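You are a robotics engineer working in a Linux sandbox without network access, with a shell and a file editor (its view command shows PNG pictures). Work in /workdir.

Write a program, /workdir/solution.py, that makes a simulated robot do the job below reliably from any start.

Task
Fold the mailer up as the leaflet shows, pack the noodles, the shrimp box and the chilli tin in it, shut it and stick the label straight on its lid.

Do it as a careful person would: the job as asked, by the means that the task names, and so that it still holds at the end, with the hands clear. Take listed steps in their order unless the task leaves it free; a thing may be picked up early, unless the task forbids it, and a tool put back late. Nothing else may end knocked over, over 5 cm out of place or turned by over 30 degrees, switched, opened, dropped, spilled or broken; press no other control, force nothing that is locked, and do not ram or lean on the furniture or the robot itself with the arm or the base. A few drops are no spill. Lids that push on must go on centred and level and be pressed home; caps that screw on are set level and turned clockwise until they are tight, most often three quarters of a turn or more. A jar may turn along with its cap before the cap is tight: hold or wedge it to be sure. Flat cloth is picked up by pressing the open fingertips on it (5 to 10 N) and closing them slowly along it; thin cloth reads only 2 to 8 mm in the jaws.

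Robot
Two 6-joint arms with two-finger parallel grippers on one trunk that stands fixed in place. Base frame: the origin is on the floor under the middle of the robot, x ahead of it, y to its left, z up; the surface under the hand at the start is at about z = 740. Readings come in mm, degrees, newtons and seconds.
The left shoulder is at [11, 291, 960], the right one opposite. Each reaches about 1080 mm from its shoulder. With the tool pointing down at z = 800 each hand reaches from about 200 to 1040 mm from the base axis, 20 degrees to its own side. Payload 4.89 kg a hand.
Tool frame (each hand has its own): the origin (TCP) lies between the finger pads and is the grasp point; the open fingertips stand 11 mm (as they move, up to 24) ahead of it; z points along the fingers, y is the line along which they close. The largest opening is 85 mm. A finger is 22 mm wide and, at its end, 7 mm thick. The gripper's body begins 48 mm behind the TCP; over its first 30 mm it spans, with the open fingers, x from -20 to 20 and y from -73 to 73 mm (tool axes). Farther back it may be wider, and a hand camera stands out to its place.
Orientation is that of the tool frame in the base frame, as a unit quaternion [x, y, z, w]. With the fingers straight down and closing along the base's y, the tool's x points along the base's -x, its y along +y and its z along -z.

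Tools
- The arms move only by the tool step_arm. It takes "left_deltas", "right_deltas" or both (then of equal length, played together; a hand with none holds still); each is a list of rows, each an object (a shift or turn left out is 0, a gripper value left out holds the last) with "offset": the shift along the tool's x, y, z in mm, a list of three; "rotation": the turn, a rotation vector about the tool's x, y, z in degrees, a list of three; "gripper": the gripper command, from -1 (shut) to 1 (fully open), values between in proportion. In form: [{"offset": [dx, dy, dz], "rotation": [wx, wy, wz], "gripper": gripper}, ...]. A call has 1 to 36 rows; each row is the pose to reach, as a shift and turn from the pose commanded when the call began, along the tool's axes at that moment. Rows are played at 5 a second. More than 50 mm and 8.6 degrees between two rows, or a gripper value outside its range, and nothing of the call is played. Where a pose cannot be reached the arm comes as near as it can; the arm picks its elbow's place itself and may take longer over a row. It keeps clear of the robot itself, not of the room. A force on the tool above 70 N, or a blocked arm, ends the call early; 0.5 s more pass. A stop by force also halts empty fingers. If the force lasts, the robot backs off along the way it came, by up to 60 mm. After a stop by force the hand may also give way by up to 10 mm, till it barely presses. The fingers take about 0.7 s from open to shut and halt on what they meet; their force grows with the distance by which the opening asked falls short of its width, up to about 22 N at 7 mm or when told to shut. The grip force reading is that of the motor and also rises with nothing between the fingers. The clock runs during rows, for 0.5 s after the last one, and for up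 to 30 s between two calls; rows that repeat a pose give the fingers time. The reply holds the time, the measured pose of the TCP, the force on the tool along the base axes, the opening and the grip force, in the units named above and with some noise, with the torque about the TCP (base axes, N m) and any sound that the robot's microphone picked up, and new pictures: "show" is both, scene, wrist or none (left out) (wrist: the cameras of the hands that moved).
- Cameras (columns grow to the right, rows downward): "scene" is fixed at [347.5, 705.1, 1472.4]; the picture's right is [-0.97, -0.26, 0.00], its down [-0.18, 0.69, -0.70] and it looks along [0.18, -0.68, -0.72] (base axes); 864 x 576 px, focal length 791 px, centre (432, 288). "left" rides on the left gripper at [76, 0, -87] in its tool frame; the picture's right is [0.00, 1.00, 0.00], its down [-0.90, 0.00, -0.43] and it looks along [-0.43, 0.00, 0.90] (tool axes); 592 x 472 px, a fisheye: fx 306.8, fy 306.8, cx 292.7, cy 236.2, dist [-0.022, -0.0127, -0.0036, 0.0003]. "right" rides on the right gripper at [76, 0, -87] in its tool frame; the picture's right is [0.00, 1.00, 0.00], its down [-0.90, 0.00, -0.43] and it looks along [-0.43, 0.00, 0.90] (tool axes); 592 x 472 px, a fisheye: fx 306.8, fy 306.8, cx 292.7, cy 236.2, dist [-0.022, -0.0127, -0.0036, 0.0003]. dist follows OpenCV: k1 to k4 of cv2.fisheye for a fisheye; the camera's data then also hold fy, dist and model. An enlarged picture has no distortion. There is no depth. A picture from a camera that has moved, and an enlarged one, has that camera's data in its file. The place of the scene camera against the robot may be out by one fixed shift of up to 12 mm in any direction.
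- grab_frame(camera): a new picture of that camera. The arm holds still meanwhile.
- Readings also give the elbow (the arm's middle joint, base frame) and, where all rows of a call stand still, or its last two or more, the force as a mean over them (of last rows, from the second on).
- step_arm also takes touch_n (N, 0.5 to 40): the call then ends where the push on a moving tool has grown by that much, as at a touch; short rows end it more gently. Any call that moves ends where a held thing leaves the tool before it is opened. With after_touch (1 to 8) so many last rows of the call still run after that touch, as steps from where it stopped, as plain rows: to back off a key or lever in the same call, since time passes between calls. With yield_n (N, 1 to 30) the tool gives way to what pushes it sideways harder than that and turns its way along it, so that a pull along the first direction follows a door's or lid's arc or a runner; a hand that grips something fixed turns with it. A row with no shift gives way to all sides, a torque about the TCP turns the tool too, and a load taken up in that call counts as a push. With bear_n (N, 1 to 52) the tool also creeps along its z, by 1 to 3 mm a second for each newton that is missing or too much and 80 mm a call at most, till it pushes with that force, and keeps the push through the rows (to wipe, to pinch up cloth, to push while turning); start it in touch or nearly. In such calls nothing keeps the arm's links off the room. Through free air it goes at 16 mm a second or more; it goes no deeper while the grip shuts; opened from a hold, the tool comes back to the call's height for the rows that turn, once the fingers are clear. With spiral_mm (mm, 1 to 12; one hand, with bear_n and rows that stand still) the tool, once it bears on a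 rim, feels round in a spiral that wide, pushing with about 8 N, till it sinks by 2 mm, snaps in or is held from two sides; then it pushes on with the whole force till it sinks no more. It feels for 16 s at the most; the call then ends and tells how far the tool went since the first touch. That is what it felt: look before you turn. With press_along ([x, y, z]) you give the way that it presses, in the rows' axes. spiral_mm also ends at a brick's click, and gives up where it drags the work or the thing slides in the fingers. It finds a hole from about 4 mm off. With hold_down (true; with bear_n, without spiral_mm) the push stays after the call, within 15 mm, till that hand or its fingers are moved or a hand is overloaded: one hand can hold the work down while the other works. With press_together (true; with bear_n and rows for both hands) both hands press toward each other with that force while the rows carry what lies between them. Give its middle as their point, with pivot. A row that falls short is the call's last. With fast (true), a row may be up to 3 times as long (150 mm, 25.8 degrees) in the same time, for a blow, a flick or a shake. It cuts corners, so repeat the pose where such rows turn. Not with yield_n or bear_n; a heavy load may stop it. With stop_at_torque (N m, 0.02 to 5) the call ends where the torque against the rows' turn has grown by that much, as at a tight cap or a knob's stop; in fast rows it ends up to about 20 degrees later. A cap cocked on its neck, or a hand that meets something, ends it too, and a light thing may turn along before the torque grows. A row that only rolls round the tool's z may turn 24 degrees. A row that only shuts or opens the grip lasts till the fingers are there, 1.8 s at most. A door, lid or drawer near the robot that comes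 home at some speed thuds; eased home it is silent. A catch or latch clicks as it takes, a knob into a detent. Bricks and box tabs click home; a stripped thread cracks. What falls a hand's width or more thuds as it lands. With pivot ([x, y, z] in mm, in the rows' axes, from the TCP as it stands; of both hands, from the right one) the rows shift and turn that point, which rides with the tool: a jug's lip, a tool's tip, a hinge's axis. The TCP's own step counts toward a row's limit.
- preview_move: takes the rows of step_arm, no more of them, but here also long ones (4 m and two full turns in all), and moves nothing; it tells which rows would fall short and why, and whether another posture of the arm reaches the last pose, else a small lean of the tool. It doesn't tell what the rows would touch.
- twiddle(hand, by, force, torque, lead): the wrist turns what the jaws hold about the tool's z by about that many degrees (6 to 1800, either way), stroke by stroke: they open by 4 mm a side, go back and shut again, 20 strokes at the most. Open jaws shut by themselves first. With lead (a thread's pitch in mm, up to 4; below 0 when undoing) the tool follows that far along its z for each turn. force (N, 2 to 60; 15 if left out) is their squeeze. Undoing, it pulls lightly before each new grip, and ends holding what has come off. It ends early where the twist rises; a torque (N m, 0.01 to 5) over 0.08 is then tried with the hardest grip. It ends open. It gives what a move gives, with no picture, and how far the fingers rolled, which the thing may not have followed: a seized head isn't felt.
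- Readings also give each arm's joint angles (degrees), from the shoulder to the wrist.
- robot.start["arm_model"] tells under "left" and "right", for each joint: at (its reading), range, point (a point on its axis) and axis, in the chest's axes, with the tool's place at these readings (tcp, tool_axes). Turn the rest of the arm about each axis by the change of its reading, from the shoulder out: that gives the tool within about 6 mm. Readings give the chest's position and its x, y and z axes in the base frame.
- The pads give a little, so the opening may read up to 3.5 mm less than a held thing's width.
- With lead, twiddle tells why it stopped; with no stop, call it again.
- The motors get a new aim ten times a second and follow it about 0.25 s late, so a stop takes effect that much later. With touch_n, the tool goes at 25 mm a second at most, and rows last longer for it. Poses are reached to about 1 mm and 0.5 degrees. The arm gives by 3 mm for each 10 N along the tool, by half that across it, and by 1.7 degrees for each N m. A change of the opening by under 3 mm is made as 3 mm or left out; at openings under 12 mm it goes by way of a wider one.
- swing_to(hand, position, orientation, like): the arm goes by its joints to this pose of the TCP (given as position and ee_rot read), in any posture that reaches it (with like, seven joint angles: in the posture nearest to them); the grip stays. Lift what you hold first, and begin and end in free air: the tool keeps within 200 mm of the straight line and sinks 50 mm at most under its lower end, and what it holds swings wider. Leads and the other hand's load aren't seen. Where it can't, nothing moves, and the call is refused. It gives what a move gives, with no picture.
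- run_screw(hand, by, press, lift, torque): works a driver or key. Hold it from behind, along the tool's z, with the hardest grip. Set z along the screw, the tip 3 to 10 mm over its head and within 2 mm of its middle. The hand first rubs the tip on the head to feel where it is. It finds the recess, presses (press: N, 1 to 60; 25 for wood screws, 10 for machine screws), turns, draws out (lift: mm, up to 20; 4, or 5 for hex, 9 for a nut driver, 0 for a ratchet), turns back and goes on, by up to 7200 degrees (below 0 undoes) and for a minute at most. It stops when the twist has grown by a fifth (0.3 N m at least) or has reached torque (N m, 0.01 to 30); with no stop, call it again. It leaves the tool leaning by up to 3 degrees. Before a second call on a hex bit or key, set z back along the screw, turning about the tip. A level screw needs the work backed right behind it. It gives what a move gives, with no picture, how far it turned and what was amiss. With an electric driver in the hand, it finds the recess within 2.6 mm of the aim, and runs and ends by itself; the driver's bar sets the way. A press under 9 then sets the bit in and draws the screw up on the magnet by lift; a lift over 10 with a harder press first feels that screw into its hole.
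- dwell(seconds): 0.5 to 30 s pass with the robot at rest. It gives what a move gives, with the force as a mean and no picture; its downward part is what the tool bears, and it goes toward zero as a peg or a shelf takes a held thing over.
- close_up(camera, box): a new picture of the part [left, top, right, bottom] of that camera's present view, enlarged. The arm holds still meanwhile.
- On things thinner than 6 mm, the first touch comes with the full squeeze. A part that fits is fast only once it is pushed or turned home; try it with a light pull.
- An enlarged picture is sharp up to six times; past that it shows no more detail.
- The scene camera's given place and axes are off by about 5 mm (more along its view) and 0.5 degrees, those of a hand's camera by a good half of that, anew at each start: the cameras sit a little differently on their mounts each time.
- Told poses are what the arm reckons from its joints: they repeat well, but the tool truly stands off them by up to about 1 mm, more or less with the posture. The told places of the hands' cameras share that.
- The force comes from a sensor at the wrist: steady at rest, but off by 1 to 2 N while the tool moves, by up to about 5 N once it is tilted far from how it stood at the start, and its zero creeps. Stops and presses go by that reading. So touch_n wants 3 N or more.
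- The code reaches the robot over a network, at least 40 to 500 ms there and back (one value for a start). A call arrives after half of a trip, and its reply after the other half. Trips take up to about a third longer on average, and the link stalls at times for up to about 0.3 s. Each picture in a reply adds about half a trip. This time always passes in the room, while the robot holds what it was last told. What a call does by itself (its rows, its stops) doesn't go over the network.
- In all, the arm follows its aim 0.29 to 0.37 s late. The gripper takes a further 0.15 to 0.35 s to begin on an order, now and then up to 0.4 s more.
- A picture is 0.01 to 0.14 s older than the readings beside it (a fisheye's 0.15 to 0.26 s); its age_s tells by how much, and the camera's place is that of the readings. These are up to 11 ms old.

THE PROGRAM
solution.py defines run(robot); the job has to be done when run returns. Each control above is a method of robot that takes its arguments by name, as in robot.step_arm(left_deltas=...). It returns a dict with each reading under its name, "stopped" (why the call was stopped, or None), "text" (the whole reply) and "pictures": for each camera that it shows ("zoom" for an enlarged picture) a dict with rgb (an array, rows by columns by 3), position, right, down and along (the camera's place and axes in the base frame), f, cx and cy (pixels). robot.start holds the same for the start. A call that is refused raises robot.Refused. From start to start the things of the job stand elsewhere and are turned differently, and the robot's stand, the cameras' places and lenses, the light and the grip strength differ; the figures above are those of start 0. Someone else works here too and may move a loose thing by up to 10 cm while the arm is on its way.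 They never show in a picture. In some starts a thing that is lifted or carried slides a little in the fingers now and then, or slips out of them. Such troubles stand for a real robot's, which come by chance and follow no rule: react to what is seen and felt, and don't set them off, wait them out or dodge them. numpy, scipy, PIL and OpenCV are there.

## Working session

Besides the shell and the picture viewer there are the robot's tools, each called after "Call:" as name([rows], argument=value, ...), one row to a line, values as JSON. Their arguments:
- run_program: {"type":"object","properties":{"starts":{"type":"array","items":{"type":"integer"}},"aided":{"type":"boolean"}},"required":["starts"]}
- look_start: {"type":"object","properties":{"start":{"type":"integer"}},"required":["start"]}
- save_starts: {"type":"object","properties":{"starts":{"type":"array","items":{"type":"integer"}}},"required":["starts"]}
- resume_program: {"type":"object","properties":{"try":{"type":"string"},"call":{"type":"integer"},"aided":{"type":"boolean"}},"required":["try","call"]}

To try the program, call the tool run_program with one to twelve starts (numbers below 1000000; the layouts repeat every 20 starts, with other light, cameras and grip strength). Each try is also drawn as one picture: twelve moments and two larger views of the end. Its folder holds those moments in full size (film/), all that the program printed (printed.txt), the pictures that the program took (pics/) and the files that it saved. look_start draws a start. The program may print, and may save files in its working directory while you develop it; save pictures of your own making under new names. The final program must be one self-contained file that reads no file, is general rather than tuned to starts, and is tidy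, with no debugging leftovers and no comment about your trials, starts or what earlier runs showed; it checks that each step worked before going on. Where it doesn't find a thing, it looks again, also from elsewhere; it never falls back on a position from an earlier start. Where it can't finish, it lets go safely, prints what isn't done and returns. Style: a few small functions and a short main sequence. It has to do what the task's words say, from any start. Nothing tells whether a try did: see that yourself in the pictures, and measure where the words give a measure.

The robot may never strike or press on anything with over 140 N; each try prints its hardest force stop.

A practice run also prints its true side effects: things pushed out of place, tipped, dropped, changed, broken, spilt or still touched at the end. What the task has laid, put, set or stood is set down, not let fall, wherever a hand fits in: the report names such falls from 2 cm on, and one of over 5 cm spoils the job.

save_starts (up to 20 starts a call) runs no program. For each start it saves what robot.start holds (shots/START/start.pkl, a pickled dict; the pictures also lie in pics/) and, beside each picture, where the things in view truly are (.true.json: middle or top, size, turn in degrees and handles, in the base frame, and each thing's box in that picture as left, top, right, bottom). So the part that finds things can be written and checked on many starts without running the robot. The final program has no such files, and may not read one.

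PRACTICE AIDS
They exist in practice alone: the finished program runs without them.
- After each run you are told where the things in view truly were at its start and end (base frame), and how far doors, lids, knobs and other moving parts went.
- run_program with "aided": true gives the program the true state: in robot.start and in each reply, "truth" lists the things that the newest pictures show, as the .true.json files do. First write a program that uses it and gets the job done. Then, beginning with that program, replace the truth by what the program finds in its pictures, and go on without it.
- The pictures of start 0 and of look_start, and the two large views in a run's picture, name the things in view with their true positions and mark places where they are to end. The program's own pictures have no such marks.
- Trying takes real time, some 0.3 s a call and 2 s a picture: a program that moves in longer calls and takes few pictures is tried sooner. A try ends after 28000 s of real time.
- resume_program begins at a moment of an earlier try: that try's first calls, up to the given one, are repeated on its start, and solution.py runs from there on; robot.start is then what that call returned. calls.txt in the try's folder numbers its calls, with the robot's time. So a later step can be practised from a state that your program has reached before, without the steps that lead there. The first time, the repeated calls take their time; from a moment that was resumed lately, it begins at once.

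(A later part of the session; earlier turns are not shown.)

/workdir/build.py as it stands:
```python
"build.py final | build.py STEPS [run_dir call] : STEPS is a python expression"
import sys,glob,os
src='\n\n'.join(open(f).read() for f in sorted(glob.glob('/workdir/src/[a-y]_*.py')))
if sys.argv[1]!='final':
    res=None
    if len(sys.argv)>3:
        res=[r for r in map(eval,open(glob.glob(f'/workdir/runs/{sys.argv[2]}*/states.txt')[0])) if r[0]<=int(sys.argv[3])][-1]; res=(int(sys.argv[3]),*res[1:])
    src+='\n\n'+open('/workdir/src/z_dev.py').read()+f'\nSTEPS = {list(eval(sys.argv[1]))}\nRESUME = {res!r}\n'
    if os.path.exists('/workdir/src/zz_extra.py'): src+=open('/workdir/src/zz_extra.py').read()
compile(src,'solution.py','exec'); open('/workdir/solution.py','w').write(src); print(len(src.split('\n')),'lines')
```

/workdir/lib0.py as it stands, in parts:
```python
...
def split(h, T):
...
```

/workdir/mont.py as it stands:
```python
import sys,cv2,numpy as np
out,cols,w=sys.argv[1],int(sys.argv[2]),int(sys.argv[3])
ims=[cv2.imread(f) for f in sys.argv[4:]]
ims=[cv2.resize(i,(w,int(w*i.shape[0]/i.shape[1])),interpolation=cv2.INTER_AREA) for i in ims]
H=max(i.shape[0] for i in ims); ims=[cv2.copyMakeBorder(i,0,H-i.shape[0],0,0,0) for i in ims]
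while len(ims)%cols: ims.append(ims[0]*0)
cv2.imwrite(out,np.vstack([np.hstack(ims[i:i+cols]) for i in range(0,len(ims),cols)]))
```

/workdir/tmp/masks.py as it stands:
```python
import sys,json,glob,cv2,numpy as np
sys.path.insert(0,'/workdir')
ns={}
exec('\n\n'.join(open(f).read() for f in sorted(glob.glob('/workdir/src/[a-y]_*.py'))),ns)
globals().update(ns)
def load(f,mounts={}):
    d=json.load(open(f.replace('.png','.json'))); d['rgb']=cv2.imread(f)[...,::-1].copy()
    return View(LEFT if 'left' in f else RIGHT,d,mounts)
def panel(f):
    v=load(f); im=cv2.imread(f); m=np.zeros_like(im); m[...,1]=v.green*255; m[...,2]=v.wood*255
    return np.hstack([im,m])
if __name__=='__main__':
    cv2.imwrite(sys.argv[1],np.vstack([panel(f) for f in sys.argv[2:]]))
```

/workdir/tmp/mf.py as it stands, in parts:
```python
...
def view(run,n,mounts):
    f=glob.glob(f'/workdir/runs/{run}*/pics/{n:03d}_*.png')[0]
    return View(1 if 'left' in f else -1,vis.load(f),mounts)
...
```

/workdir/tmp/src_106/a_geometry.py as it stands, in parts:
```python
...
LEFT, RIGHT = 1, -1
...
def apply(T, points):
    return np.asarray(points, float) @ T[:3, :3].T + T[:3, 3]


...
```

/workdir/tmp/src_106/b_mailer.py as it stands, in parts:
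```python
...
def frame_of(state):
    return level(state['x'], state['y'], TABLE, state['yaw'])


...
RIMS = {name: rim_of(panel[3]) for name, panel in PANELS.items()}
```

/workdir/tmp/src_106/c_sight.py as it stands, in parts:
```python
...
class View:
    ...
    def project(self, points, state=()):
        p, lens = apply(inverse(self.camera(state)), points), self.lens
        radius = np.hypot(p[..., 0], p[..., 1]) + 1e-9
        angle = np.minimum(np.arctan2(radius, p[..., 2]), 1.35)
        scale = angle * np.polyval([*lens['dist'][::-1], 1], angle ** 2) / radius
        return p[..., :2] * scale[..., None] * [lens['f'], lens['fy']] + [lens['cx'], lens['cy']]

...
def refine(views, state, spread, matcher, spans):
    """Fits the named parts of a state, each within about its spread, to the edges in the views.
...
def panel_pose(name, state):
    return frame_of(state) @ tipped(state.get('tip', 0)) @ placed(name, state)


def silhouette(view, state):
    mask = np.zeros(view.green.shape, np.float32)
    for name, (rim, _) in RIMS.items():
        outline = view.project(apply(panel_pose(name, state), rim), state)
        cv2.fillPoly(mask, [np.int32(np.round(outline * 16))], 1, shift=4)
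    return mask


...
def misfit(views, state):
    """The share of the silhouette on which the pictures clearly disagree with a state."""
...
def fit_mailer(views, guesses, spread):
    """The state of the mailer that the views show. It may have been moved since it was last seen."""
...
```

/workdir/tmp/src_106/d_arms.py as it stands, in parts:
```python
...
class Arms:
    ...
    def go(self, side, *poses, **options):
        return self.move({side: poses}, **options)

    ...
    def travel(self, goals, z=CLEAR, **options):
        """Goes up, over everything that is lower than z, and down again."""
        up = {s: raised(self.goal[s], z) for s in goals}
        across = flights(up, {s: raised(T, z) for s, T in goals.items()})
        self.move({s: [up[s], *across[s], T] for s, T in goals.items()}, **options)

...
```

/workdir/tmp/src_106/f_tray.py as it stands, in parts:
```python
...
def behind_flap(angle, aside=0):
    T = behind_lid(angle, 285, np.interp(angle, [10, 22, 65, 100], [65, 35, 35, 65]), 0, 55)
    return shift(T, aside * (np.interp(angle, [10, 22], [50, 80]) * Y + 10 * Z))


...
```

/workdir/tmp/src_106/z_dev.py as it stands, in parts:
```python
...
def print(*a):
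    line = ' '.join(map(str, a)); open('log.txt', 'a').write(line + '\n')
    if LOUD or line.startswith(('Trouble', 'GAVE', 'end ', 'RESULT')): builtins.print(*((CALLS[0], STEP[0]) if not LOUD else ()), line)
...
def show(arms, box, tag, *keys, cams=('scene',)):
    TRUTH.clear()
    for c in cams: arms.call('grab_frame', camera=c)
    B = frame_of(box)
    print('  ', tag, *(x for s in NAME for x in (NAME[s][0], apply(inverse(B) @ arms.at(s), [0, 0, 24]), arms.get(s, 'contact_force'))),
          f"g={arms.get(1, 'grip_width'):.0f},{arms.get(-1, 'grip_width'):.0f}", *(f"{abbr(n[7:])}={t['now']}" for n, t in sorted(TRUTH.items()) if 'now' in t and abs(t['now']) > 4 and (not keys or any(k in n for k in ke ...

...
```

View /workdir/tmp/o.png

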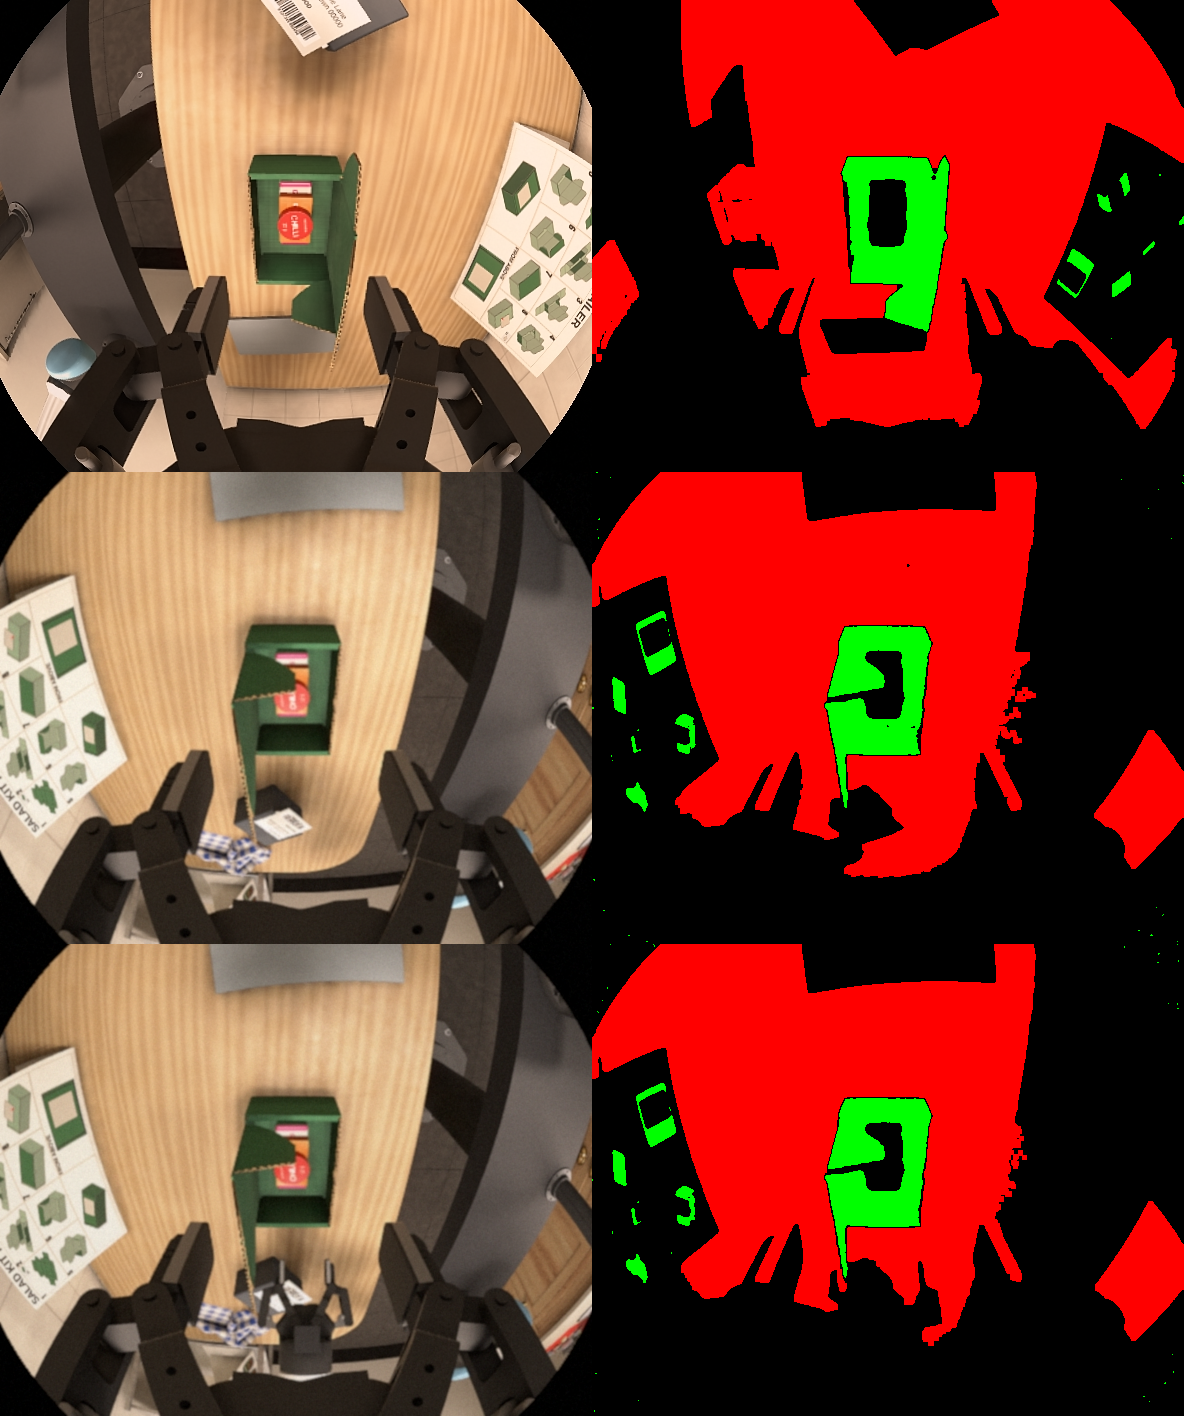

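```bash
cd /workdir && cat > tmp/ov.py <<'E'
import sys; sys.path.insert(0,'/workdir/tmp')
from masks import *
def state(run,call):
    r=[r for r in map(eval,open(f'/workdir/runs/{run}/states.txt')) if r[0]<=call][-1]
    return r[2]
def draw_on(f,v,st,crop=None):
    im=cv2.imread(f); im=cv2.resize(im,None,fx=3,fy=3,interpolation=cv2.INTER_CUBIC)
    for name,(rim,_) in RIMS.items():
        o=v.project(apply(panel_pose(name,st),rim),st)
        cv2.polylines(im,[np.int32((o+0.5)*3-0.5)],True,(255,255,0),1)
    c=v.project(apply(frame_of(st),[[20,0,90]]),st)[0]*3
    x,y=int(c[0]),int(c[1]); 
    im=cv2.copyMakeBorder(im,400,400,400,400,0)
    return im[y+400-330:y+400+330,x+400-300:x+400+300]
def ab(s): return {(''.join(w[0] for w in k.split()).upper() if ' ' in k else k):round(float(x),1) for k,x in s.items() if isinstance(k,str) and ('wall' not in k or k in('back wall','front wall'))}
if __name__=='__main__':
    run='106_start100'; S=state(run,247); P=f'/workdir/runs/{run}/pics/'
    fs=[P+'300_left.png',P+'301_right.png']; vs=[load(f,S['mounts']) for f in fs]
    b=S['box']|{'right wing':94}
    rows=[]
    for sp in ({'back wall':3,'front wall':3,'right wing':10},{'back wall':3,'front wall':3,'right wing':10,'lid':8,'flap':8,'left wing':10}):
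        try: fit=fit_mailer(vs,[b],sp)
        except Failed: fit=b
        print(misfit(vs,fit),ab(fit))
        rows.append(np.hstack([draw_on(f,v,fit) for f,v in zip(fs,vs)]))
    cv2.imwrite('/workdir/tmp/o.png',np.vstack(rows))
E
python tmp/ov.py; grep -i -E "mailer (lid|back|tuck)" runs/106_start100/*.txt | head
```

```text
0.05094781 {'x': 499.4, 'y': -25.5, 'yaw': -0.5, 'FW': 89.6, 'LFE': 88.0, 'RFE': 88.0, 'tip': 0.0, 'BW': 93.7, 'LBE': 88.0, 'RBE': 88.0, 'RW': 78.0}
0.0044060787 {'x': 499.6, 'y': -25.4, 'yaw': -0.3, 'FW': 89.3, 'LFE': 88.0, 'RFE': 88.0, 'tip': 0.0, 'BW': 87.6, 'LBE': 88.0, 'RBE': 88.0, 'RW': 93.6, 'flap': 174.1, 'lid': 4.0, 'LW': -0.7}
```

View /workdir/tmp/o.png

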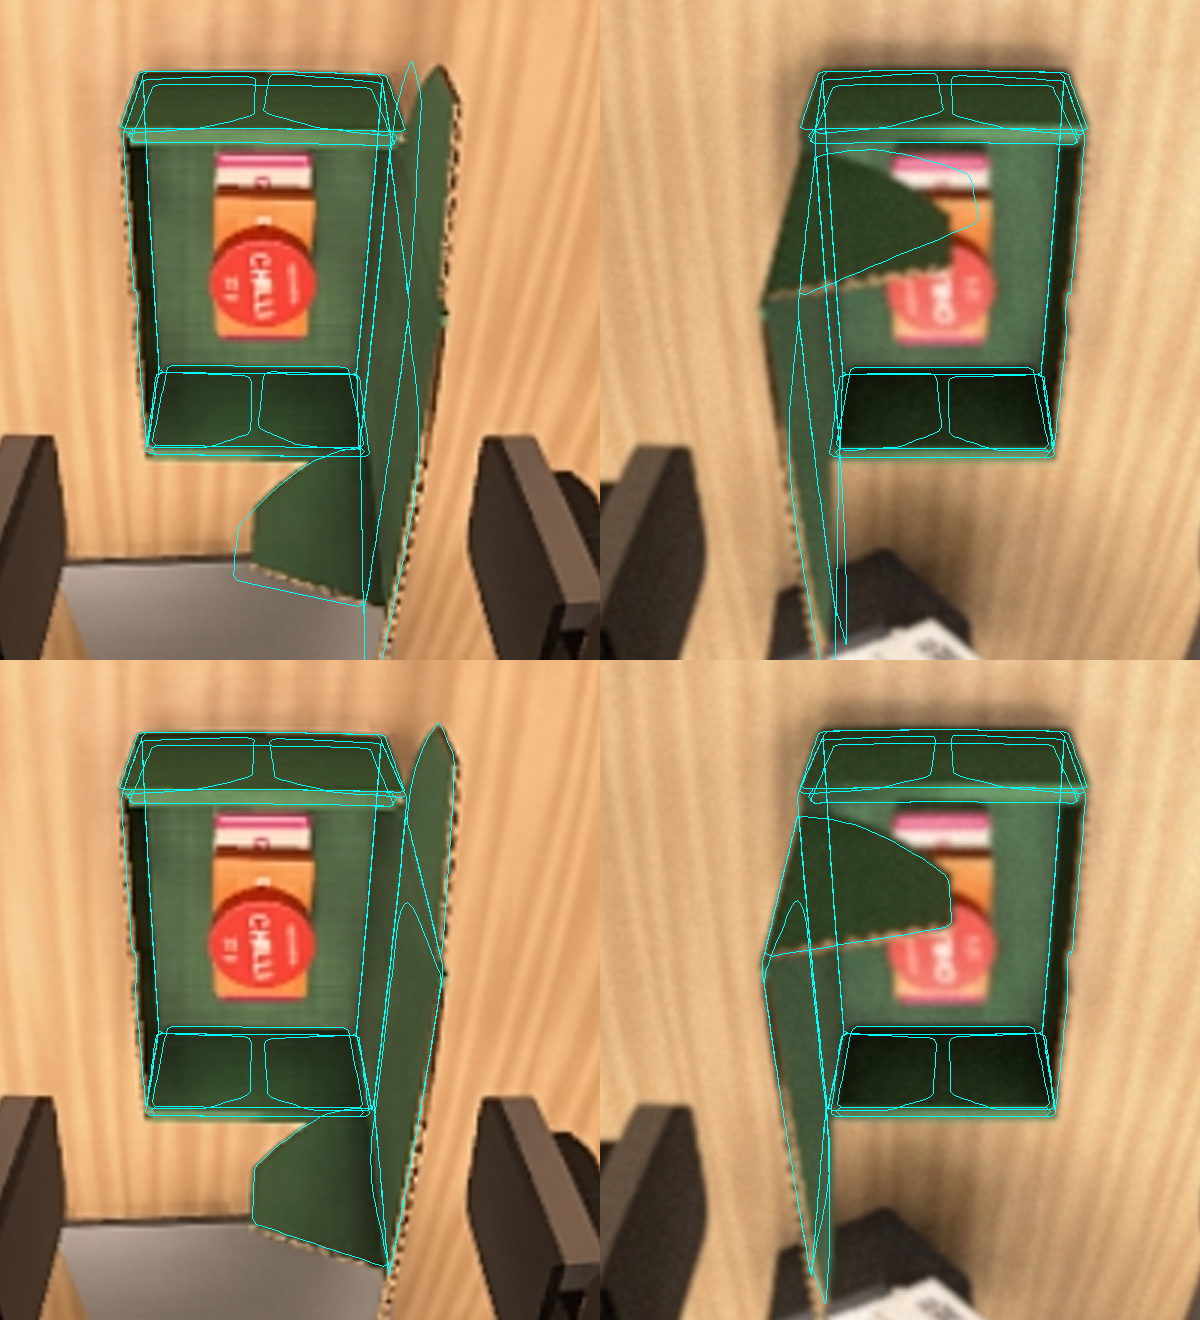

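```bash
cd /workdir && cat > tmp/ov2.py <<'E'
import sys; sys.path.insert(0,'/workdir/tmp')
from ov import *
def wrongmap(f,view,state):
    near=np.ones((5,5)); covered = silhouette(view, state)
    _, blobs = cv2.connectedComponents(np.uint8(view.green))
    card = view.green * np.isin(blobs, blobs[covered * view.green > 0])
    a=cv2.erode(covered, near) * view.wood; b=(1 - cv2.dilate(covered, near)) * card
    im=cv2.imread(f)
    for name,(rim,_) in RIMS.items():
        cv2.polylines(im,[np.int32(view.project(apply(panel_pose(name,state),rim),state))],True,(255,255,0),1)
    im[a>0]=(0,0,255); im[b>0]=(255,0,255)
    print(f,a.sum(),b.sum(),np.sum(covered * (view.green + view.wood)))
    return im
if __name__=='__main__':
    run='106_start100'; S=state(run,247); P=f'/workdir/runs/{run}/pics/'
    fs=[P+'300_left.png',P+'301_right.png']; vs=[load(f,S['mounts']) for f in fs]
    b=S['box']|{'right wing':94}; print(ab(b),misfit(vs,b))
    r1=np.hstack([wrongmap(f,v,b) for f,v in zip(fs,vs)])
    S=state(run,7); b=S['box']|{'x':389.3,'y':-1.4,'yaw':-0.7}
    fs=[P+'026_left.png',P+'027_right.png']; vs=[load(f,S['mounts']) for f in fs]
    r2=np.hstack([wrongmap(f,v,b) for f,v in zip(fs,vs)])
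    S=state(run,104); b=S['box']
    fs=[P+'132_left.png',P+'133_right.png']; vs=[load(f,S['mounts']) for f in fs]; print(ab(b))
    r3=np.hstack([wrongmap(f,v,b) for f,v in zip(fs,vs)])
    cv2.imwrite('/workdir/tmp/o.png',np.vstack([r1,r2,r3]))
E
python tmp/ov2.py
```

```text
{'x': 499.5, 'y': -26.1, 'yaw': -0.5, 'FW': 89.8, 'LFE': 88.0, 'RFE': 88.0, 'tip': 0.0, 'BW': 90.9, 'LBE': 88.0, 'RBE': 88.0, 'RW': 94.0} 0.087282926
/workdir/runs/106_start100/pics/300_left.png 1207.0 0.0 13210.0
/workdir/runs/106_start100/pics/301_right.png 909.0 0.0 11032.0
/workdir/runs/106_start100/pics/026_left.png 36.0 1686.0 120119.0
/workdir/runs/106_start100/pics/027_right.png 791.0 1795.0 130452.0
{'x': 470.2, 'y': 0.8, 'yaw': -0.5, 'FW': 80.6, 'LFE': -34.9, 'RFE': -34.8, 'tip': 0.0, 'BW': 90.2, 'LBE': -22.2, 'RBE': -22.0}
/workdir/runs/106_start100/pics/132_left.png 1401.0 0.0 22969.0
/workdir/runs/106_start100/pics/133_right.png 924.0 0.0 24870.0
```

View /workdir/tmp/o.png

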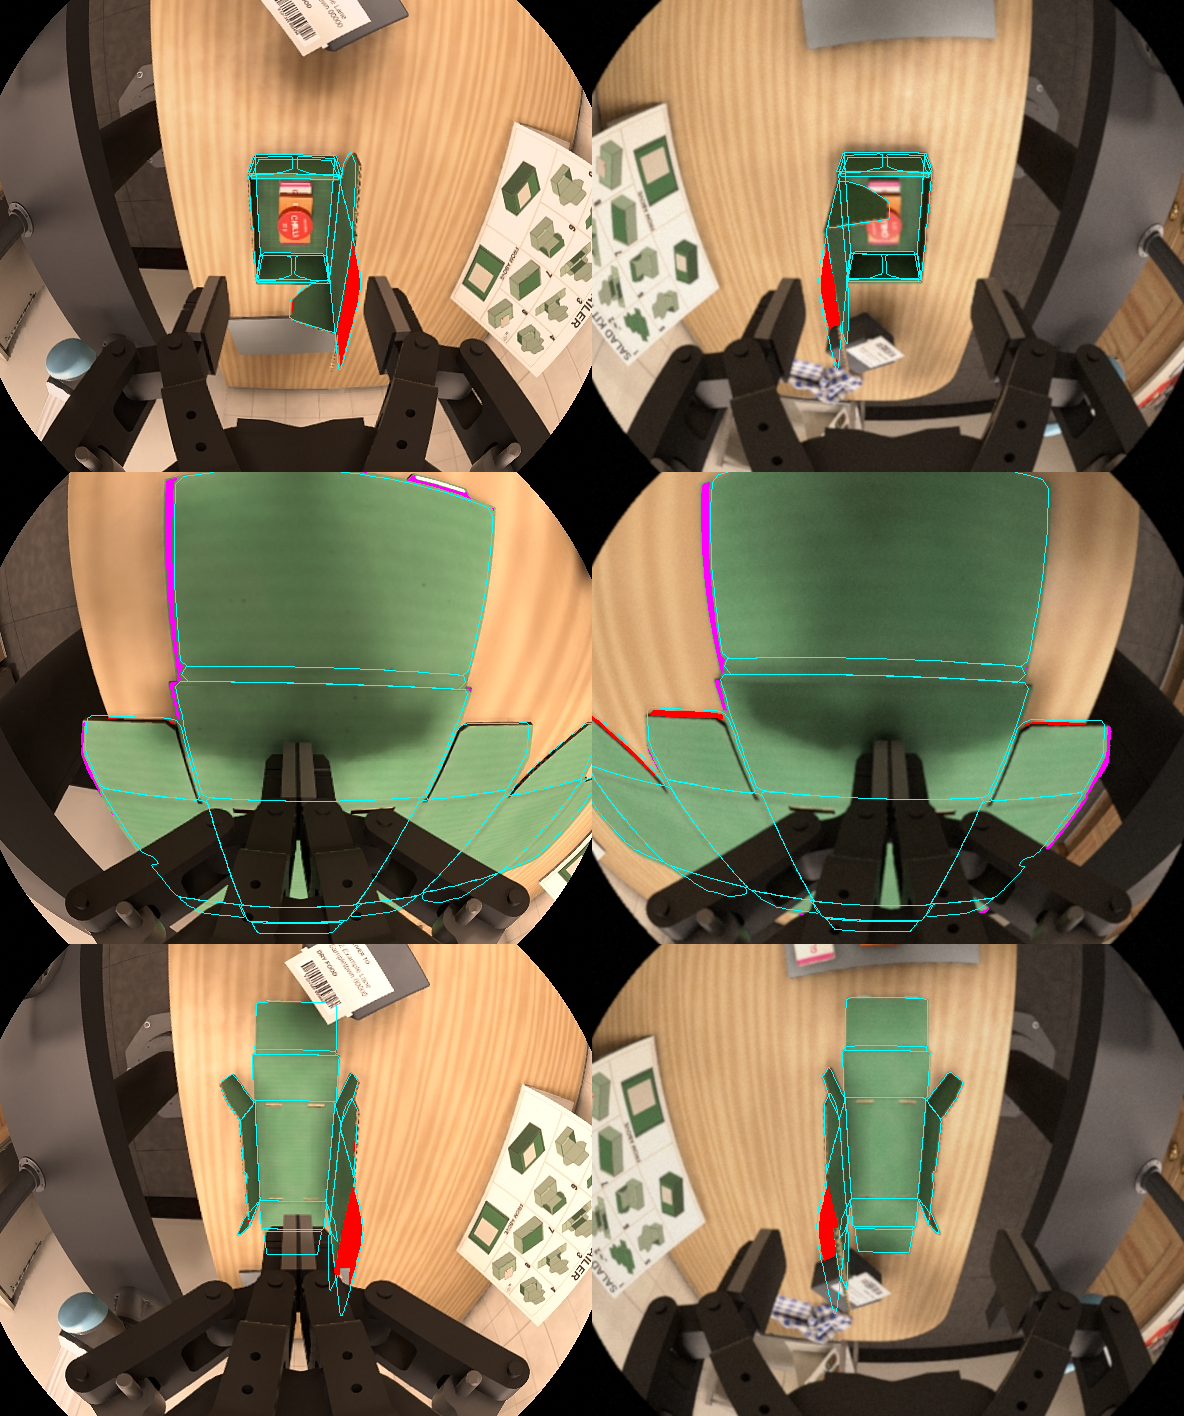

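```bash
cd /workdir && cat > tmp/ov3.py <<'E'
import sys; sys.path.insert(0,'/workdir/tmp')
from ov2 import *
run='106_start100'; P=f'/workdir/runs/{run}/pics/'
rows=[]
for call,pics,over in ((37,('094_left','095_right'),{'x':469.8,'y':1.6,'tip':11,'back wall':11,'front wall':86}),(37,('111_left','112_right'),{'x':471.4,'y':.4,'tip':0,'back wall':36,'front wall':86}),(104,('132_left','133_right'),{}),(247,('300_left','301_right'),{'right wing':94})):
    S=state(run,call); fs=[P+p+'.png' for p in pics]; vs=[load(f,S['mounts']) for f in fs]
    best=None
    for fl in (0,10,20,30):
        b=S['box']|over|{'flap':fl}
        fit,_=refine(vs,b,{'x':8,'y':8,'yaw':3,'back wall':5,'front wall':3,'flap':10,'lid':3},mailer_edges,(10,5,3,2))
        m=misfit(vs,fit); print(pics[0],fl,round(float(m),4),ab(fit))
        if best is None or m<best[0]: best=(m,fit)
    rows.append(np.hstack([wrongmap(f,v,best[1]) for f,v in zip(fs,vs)]))
cv2.imwrite('/workdir/tmp/o.png',np.vstack(rows[:3]))
E
python tmp/ov3.py; sed -n '76,106p' runs/106_start100/calls.txt; ls runs/106_start100/film
```

```text
094_left 0 0.0032 {'x': 469.8, 'y': 1.7, 'yaw': 0.3, 'FW': 85.8, 'LFE': -34.9, 'RFE': -34.8, 'tip': 11.0, 'BW': 12.1, 'flap': 0.2, 'lid': -1.2}
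094_left 10 0.0032 {'x': 469.8, 'y': 1.7, 'yaw': 0.3, 'FW': 85.8, 'LFE': -34.9, 'RFE': -34.8, 'tip': 11.0, 'BW': 12.1, 'flap': 0.3, 'lid': -1.3}
094_left 20 0.0032 {'x': 469.8, 'y': 1.7, 'yaw': 0.3, 'FW': 85.8, 'LFE': -34.9, 'RFE': -34.8, 'tip': 11.0, 'BW': 12.1, 'flap': 0.2, 'lid': -1.2}
094_left 30 0.0032 {'x': 469.8, 'y': 1.7, 'yaw': 0.3, 'FW': 85.8, 'LFE': -34.9, 'RFE': -34.8, 'tip': 11.0, 'BW': 12.1, 'flap': 0.2, 'lid': -1.2}
/workdir/runs/106_start100/pics/094_left.png 10.0 0.0 33441.0
/workdir/runs/106_start100/pics/095_right.png 213.0 0.0 36359.0
111_left 0 0.0067 {'x': 471.4, 'y': 0.5, 'yaw': -0.8, 'FW': 85.7, 'LFE': -34.9, 'RFE': -34.8, 'tip': 0.0, 'BW': 29.0, 'flap': 13.1, 'lid': 6.4}
111_left 10 0.0067 {'x': 471.4, 'y': 0.5, 'yaw': -0.8, 'FW': 85.7, 'LFE': -34.9, 'RFE': -34.8, 'tip': 0.0, 'BW': 29.1, 'flap': 13.0, 'lid': 6.3}
111_left 20 0.0067 {'x': 471.4, 'y': 0.6, 'yaw': -0.8, 'FW': 85.7, 'LFE': -34.9, 'RFE': -34.8, 'tip': 0.0, 'BW': 29.1, 'flap': 13.1, 'lid': 6.3}
111_left 30 0.0067 {'x': 471.4, 'y': 0.6, 'yaw': -0.8, 'FW': 85.7, 'LFE': -34.9, 'RFE': -34.8, 'tip': 0.0, 'BW': 29.1, 'flap': 12.7, 'lid': 6.4}
/workdir/runs/106_start100/pics/111_left.png 18.0 438.0 37677.0
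/workdir/runs/106_start100/pics/112_right.png 73.0 0.0 41505.0
132_left 0 0.0135 {'x': 470.2, 'y': 0.8, 'yaw': -0.5, 'FW': 80.6, 'LFE': -34.9, 'RFE': -34.8, 'tip': 0.0, 'BW': 89.9, 'LBE': -22.2, 'RBE': -22.0, 'flap': 11.2, 'lid': 0.5}
132_left 10 0.0158 {'x': 470.1, 'y': 0.8, 'yaw': -0.5, 'FW': 80.7, 'LFE': -34.9, 'RFE': -34.8, 'tip': 0.0, 'BW': 89.7, 'LBE': -22.2, 'RBE': -22.0, 'flap': 9.9, 'lid': 1.0}
132_left 20 0.0049 {'x': 470.1, 'y': 0.8, 'yaw': -0.5, 'FW': 80.6, 'LFE': -34.9, 'RFE': -34.8, 'tip': 0.0, 'BW': 89.5, 'LBE': -22.2, 'RBE': -22.0, 'flap': 189.4, 'lid': 1.6}
132_left 30 0.007 {'x': 470.1, 'y': 0.8, 'yaw': -0.5, 'FW': 80.6, 'LFE': -34.9, 'RFE': -34.8, 'tip': 0.0, 'BW': 89.9, 'LBE': -22.2, 'RBE': -22.0, 'flap': 170.4, 'lid': 0.5}
/workdir/runs/106_start100/pics/132_left.png 155.0 0.0 21689.0
/workdir/runs/106_start100/pics/133_right.png 69.0 0.0 23888.0
300_left 0 0.0055 {'x': 499.6, 'y': -25.3, 'yaw': -0.4, 'FW': 89.4, 'LFE': 88.0, 'RFE': 88.0, 'tip': 0.0, 'BW': 87.4, 'LBE': 88.0, 'RBE': 88.0, 'RW': 94.0, 'flap': -171.5, 'lid': 4.4}
300_left 10 0.2874 {'x': 499.6, 'y': -25.3, 'yaw': -0.4, 'FW': 89.4, 'LFE': 88.0, 'RFE': 88.0, 'tip': 0.0, 'BW': 87.5, 'LBE': 88.0, 'RBE': 88.0, 'RW': 94.0, 'flap': -57.5, 'lid': 4.1}
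300_left 20 0.0039 {'x': 499.6, 'y': -25.4, 'yaw': -0.5, 'FW': 89.5, 'LFE': 88.0, 'RFE': 88.0, 'tip': 0.0, 'BW': 87.3, 'LBE': 88.0, 'RBE': 88.0, 'RW': 94.0, 'flap': 22.4, 'lid': 4.7}
300_left 30 0.0043 {'x': 499.6, 'y': -25.4, 'yaw': -0.5, 'FW': 89.4, 'LFE': 88.0, 'RFE': 88.0, 'tip': 0.0, 'BW': 87.4, 'LBE': 88.0, 'RBE': 88.0, 'RW': 94.0, 'flap': 22.4, 'lid': 4.6}
/workdir/runs/106_start100/pics/300_left.png 23.0 0.0 12081.0
/workdir/runs/106_start100/pics/301_right.png 64.0 0.0 10224.0
76 165.8 s step_arm
77 168.0 s step_arm
78 170.6 s step_arm
79 170.8 s grab_frame
80 178.5 s step_arm
81 180.7 s step_arm
82 185.3 s step_arm
83 189.2 s step_arm
84 190.4 s step_arm
85 198.5 s step_arm
86 198.7 s grab_frame
87 199.0 s grab_frame
88 202.2 s step_arm
89 202.4 s grab_frame
90 206.1 s step_arm
91 208.5 s step_arm
92 211.1 s step_arm
93 211.3 s grab_frame
94 224.7 s step_arm
95 226.5 s step_arm
96 231.2 s step_arm
97 234.8 s step_arm
98 237.8 s step_arm
99 242.5 s dwell
100 246.3 s step_arm
101 250.0 s step_arm
102 258.2 s step_arm
103 258.4 s grab_frame
104 258.7 s grab_frame
105 276.7 s step_arm
106 276.8 s grab_frame
00_0s.png
01_43s.png
02_82s.png
03_109s.png
04_153s.png
05_238s.png
06_346s.png
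07_478s.png
08_668s.png
09_803s.png
10_945s.png
11_1010s.png
```

View /workdir/tmp/o.png

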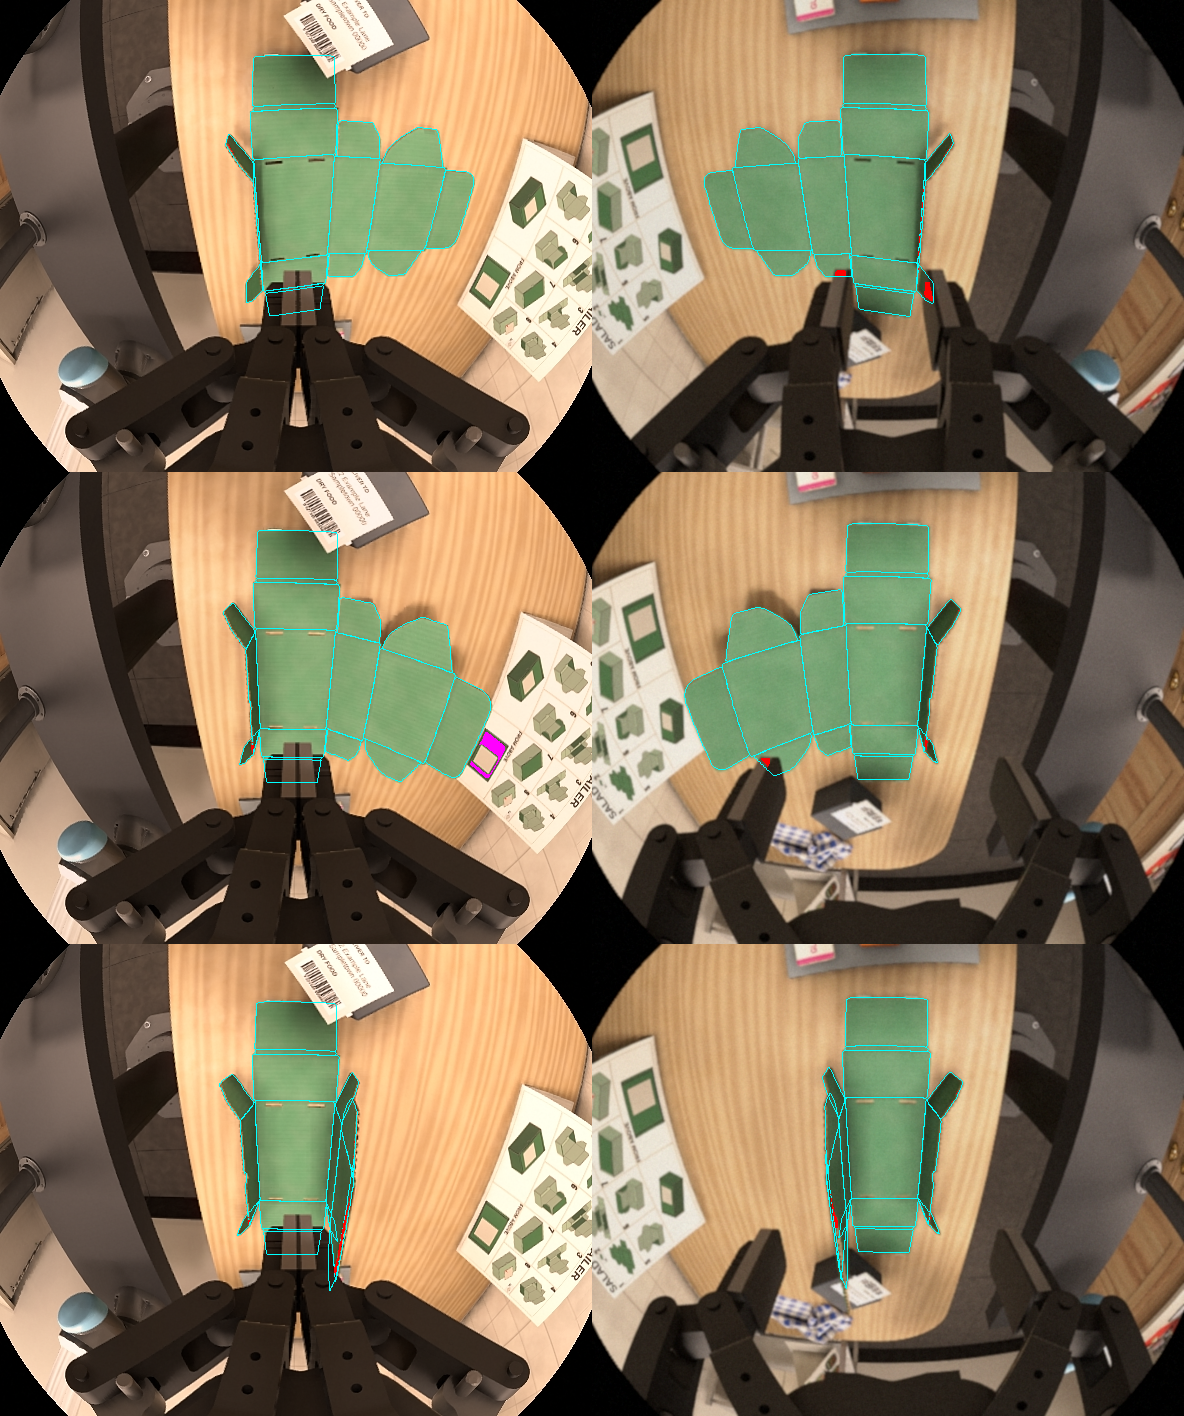

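```bash
cd /workdir && for d in runs/10[0-6]_*; do echo "$d $(sed -n '/== fold_back/,/== fold_side/p' $d/log.txt 2>/dev/null | grep -oE "mf [0-9.]+/[0-9]+|BW=[0-9]+/[0-9.?-]+" | tr '\n' ' ')"; done; ls runs/106_start100; python mont.py tmp/o.png 2 864 runs/106_start100/film/04_153s.png runs/106_start100/film/05_238s.png runs/106_start100/pics/102_left.png runs/106_start100/pics/098_left.png
```

```text
runs/100_start82 
runs/101_start1 
runs/101_start21 
runs/101_start3 
runs/101_start36 
runs/101_start5 
runs/101_start82 
runs/102_start84 
runs/103_start84 mf 0.000/1 mf 0.000/1 BW=6/? mf 0.000/1 mf 0.000/1 BW=15/? mf 0.000/1 mf 0.000/1 BW=14/14.2 mf 0.000/1 BW=88/? 
runs/104_start11 mf 0.000/1 mf 0.000/1 BW=14/? mf 0.000/1 mf 0.000/1 BW=13/13.2 mf 0.000/1 BW=41/? mf 0.000/1 mf 0.000/1 BW=41/40.1 mf 0.000/1 BW=87/? 
runs/104_start17 mf 0.000/1 mf 0.000/1 BW=13/? mf 0.000/1 mf 0.025/15 BW=11/12.3 mf 0.005/1 BW=38/? mf 0.008/1 mf 0.008/1 BW=39/38.4 mf 0.000/1 BW=89/? 
runs/104_start21 mf 0.000/1 mf 0.000/1 BW=14/? mf 0.000/1 mf 0.000/1 BW=13/13.3 mf 0.000/1 BW=39/? mf 0.000/1 mf 0.000/1 BW=38/37.6 mf 0.000/1 BW=88/? 
runs/104_start84 mf 0.000/1 mf 0.000/1 BW=12/? mf 0.000/1 mf 0.001/1 BW=12/12.6 mf 0.011/1 BW=38/? mf 0.010/1 mf 0.010/1 BW=38/37.2 mf 0.000/1 BW=88/? 
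runs/105_start0 
runs/106_start100 mf 0.000/1 mf 0.000/1 BW=0/? mf 0.000/1 mf 0.001/1 BW=11/? mf 0.001/1 mf 0.001/1 BW=11/? mf 0.009/1 BW=32/? mf 0.015/5 mf 0.015/15 BW=33/? mf 0.033/15 BW=90/? 
runs/106_start101 mf 0.000/1 mf 0.000/1 BW=15/? mf 0.000/1 mf 0.000/1 BW=13/? mf 0.000/1 BW=39/? mf 0.000/1 mf 0.000/1 BW=39/? mf 0.001/1 BW=88/? 
runs/106_start106 mf 0.000/1 mf 0.000/1 BW=14/? mf 0.000/1 mf 0.000/1 BW=13/? mf 0.009/1 BW=39/? mf 0.018/5 mf 0.018/15 BW=38/? mf 0.001/1 BW=88/? 
runs/106_start108 mf 0.000/1 mf 0.000/1 BW=13/? mf 0.000/1 mf 0.000/1 BW=12/? mf 0.007/1 BW=38/? mf 0.009/1 mf 0.009/1 BW=38/? mf 0.000/1 BW=88/? 
runs/106_start109 mf 0.000/1 mf 0.000/1 BW=14/? mf 0.000/1 mf 0.000/1 BW=13/? mf 0.000/1 BW=40/? mf 0.000/1 mf 0.000/1 BW=40/? mf 0.000/1 BW=87/? 
runs/106_start110 mf 0.000/1 mf 0.000/1 BW=11/? mf 0.000/1 mf 0.000/1 BW=11/? mf 0.007/1 BW=41/? mf 0.005/1 mf 0.005/1 BW=41/? mf 0.000/1 BW=88/? 
runs/106_start114 mf 0.000/1 mf 0.000/1 BW=12/? mf 0.000/1 mf 0.000/1 BW=12/? mf 0.000/1 BW=39/? mf 0.000/1 mf 0.000/1 BW=39/? mf 0.000/1 BW=89/? 
runs/106_start115 mf 0.000/1 mf 0.000/1 BW=14/? mf 0.000/1 mf 0.000/1 BW=13/? mf 0.010/1 BW=39/? mf 0.000/1 mf 0.000/1 BW=38/? mf 0.000/1 BW=88/? 
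calls.txt
film
film.png
log.txt
pics
printed.txt
solution.py
states.txt
```

View /workdir/tmp/o.png

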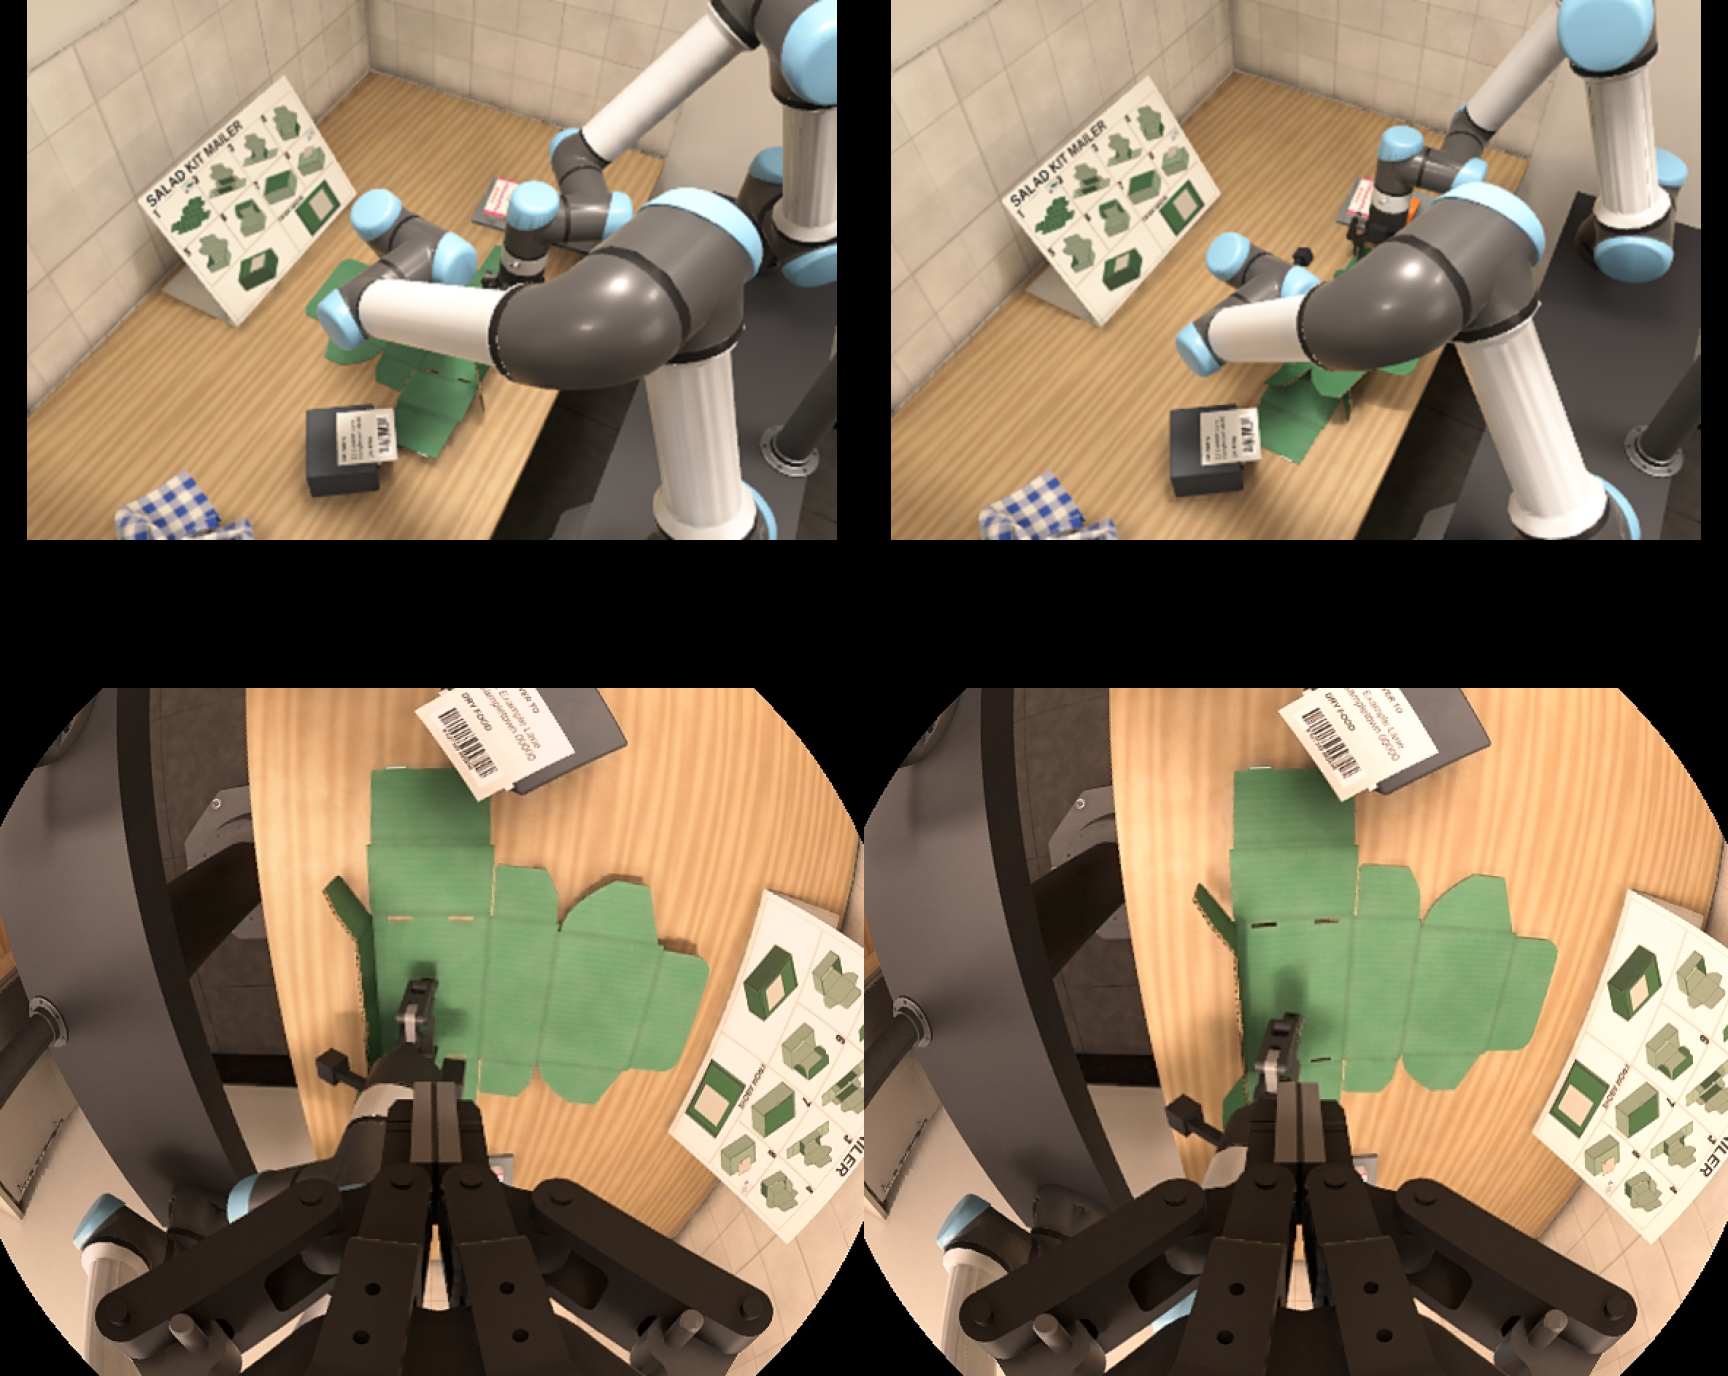

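```bash
cd /workdir && cat > src/zz_extra.py <<'E'

LOUD = True
def EXTRA(arms, box):
    box.update({'x': 470.1, 'y': 2.3, 'yaw': 0.2, 'tip': 0, 'back wall': 11, 'front wall': 86})
    B = frame_of(box)
    show(arms, box, 'held', 'lid', 'flap', 'back wall')
    start = max(0.85 * box['back wall'] - 2, 7)
    arms.travel({LEFT: B @ behind_flap(start, aside=1)}, grip=0)
    arms.go(LEFT, B @ behind_flap(start), step=20)
    show(arms, box, 'under', 'lid', 'flap', 'back wall')
    A = np.linspace(start, 100, 19)
    for i in range(0, 19, 2):
        arms.go(LEFT, *(B @ behind_flap(angle) for angle in A[max(i-1,0):i+1]))
        show(arms, box, f'a{A[i]:.0f}', 'lid', 'flap', 'back wall')
    arms.go(LEFT, *(B @ behind_flap(angle) for angle in range(95, 34, -10)), B @ behind_flap(35, aside=1))
    show(arms, box, 'after', 'lid', 'flap', 'back wall')
E
python build.py '[]' 106_start100 79
```

```text
1476 lines
```

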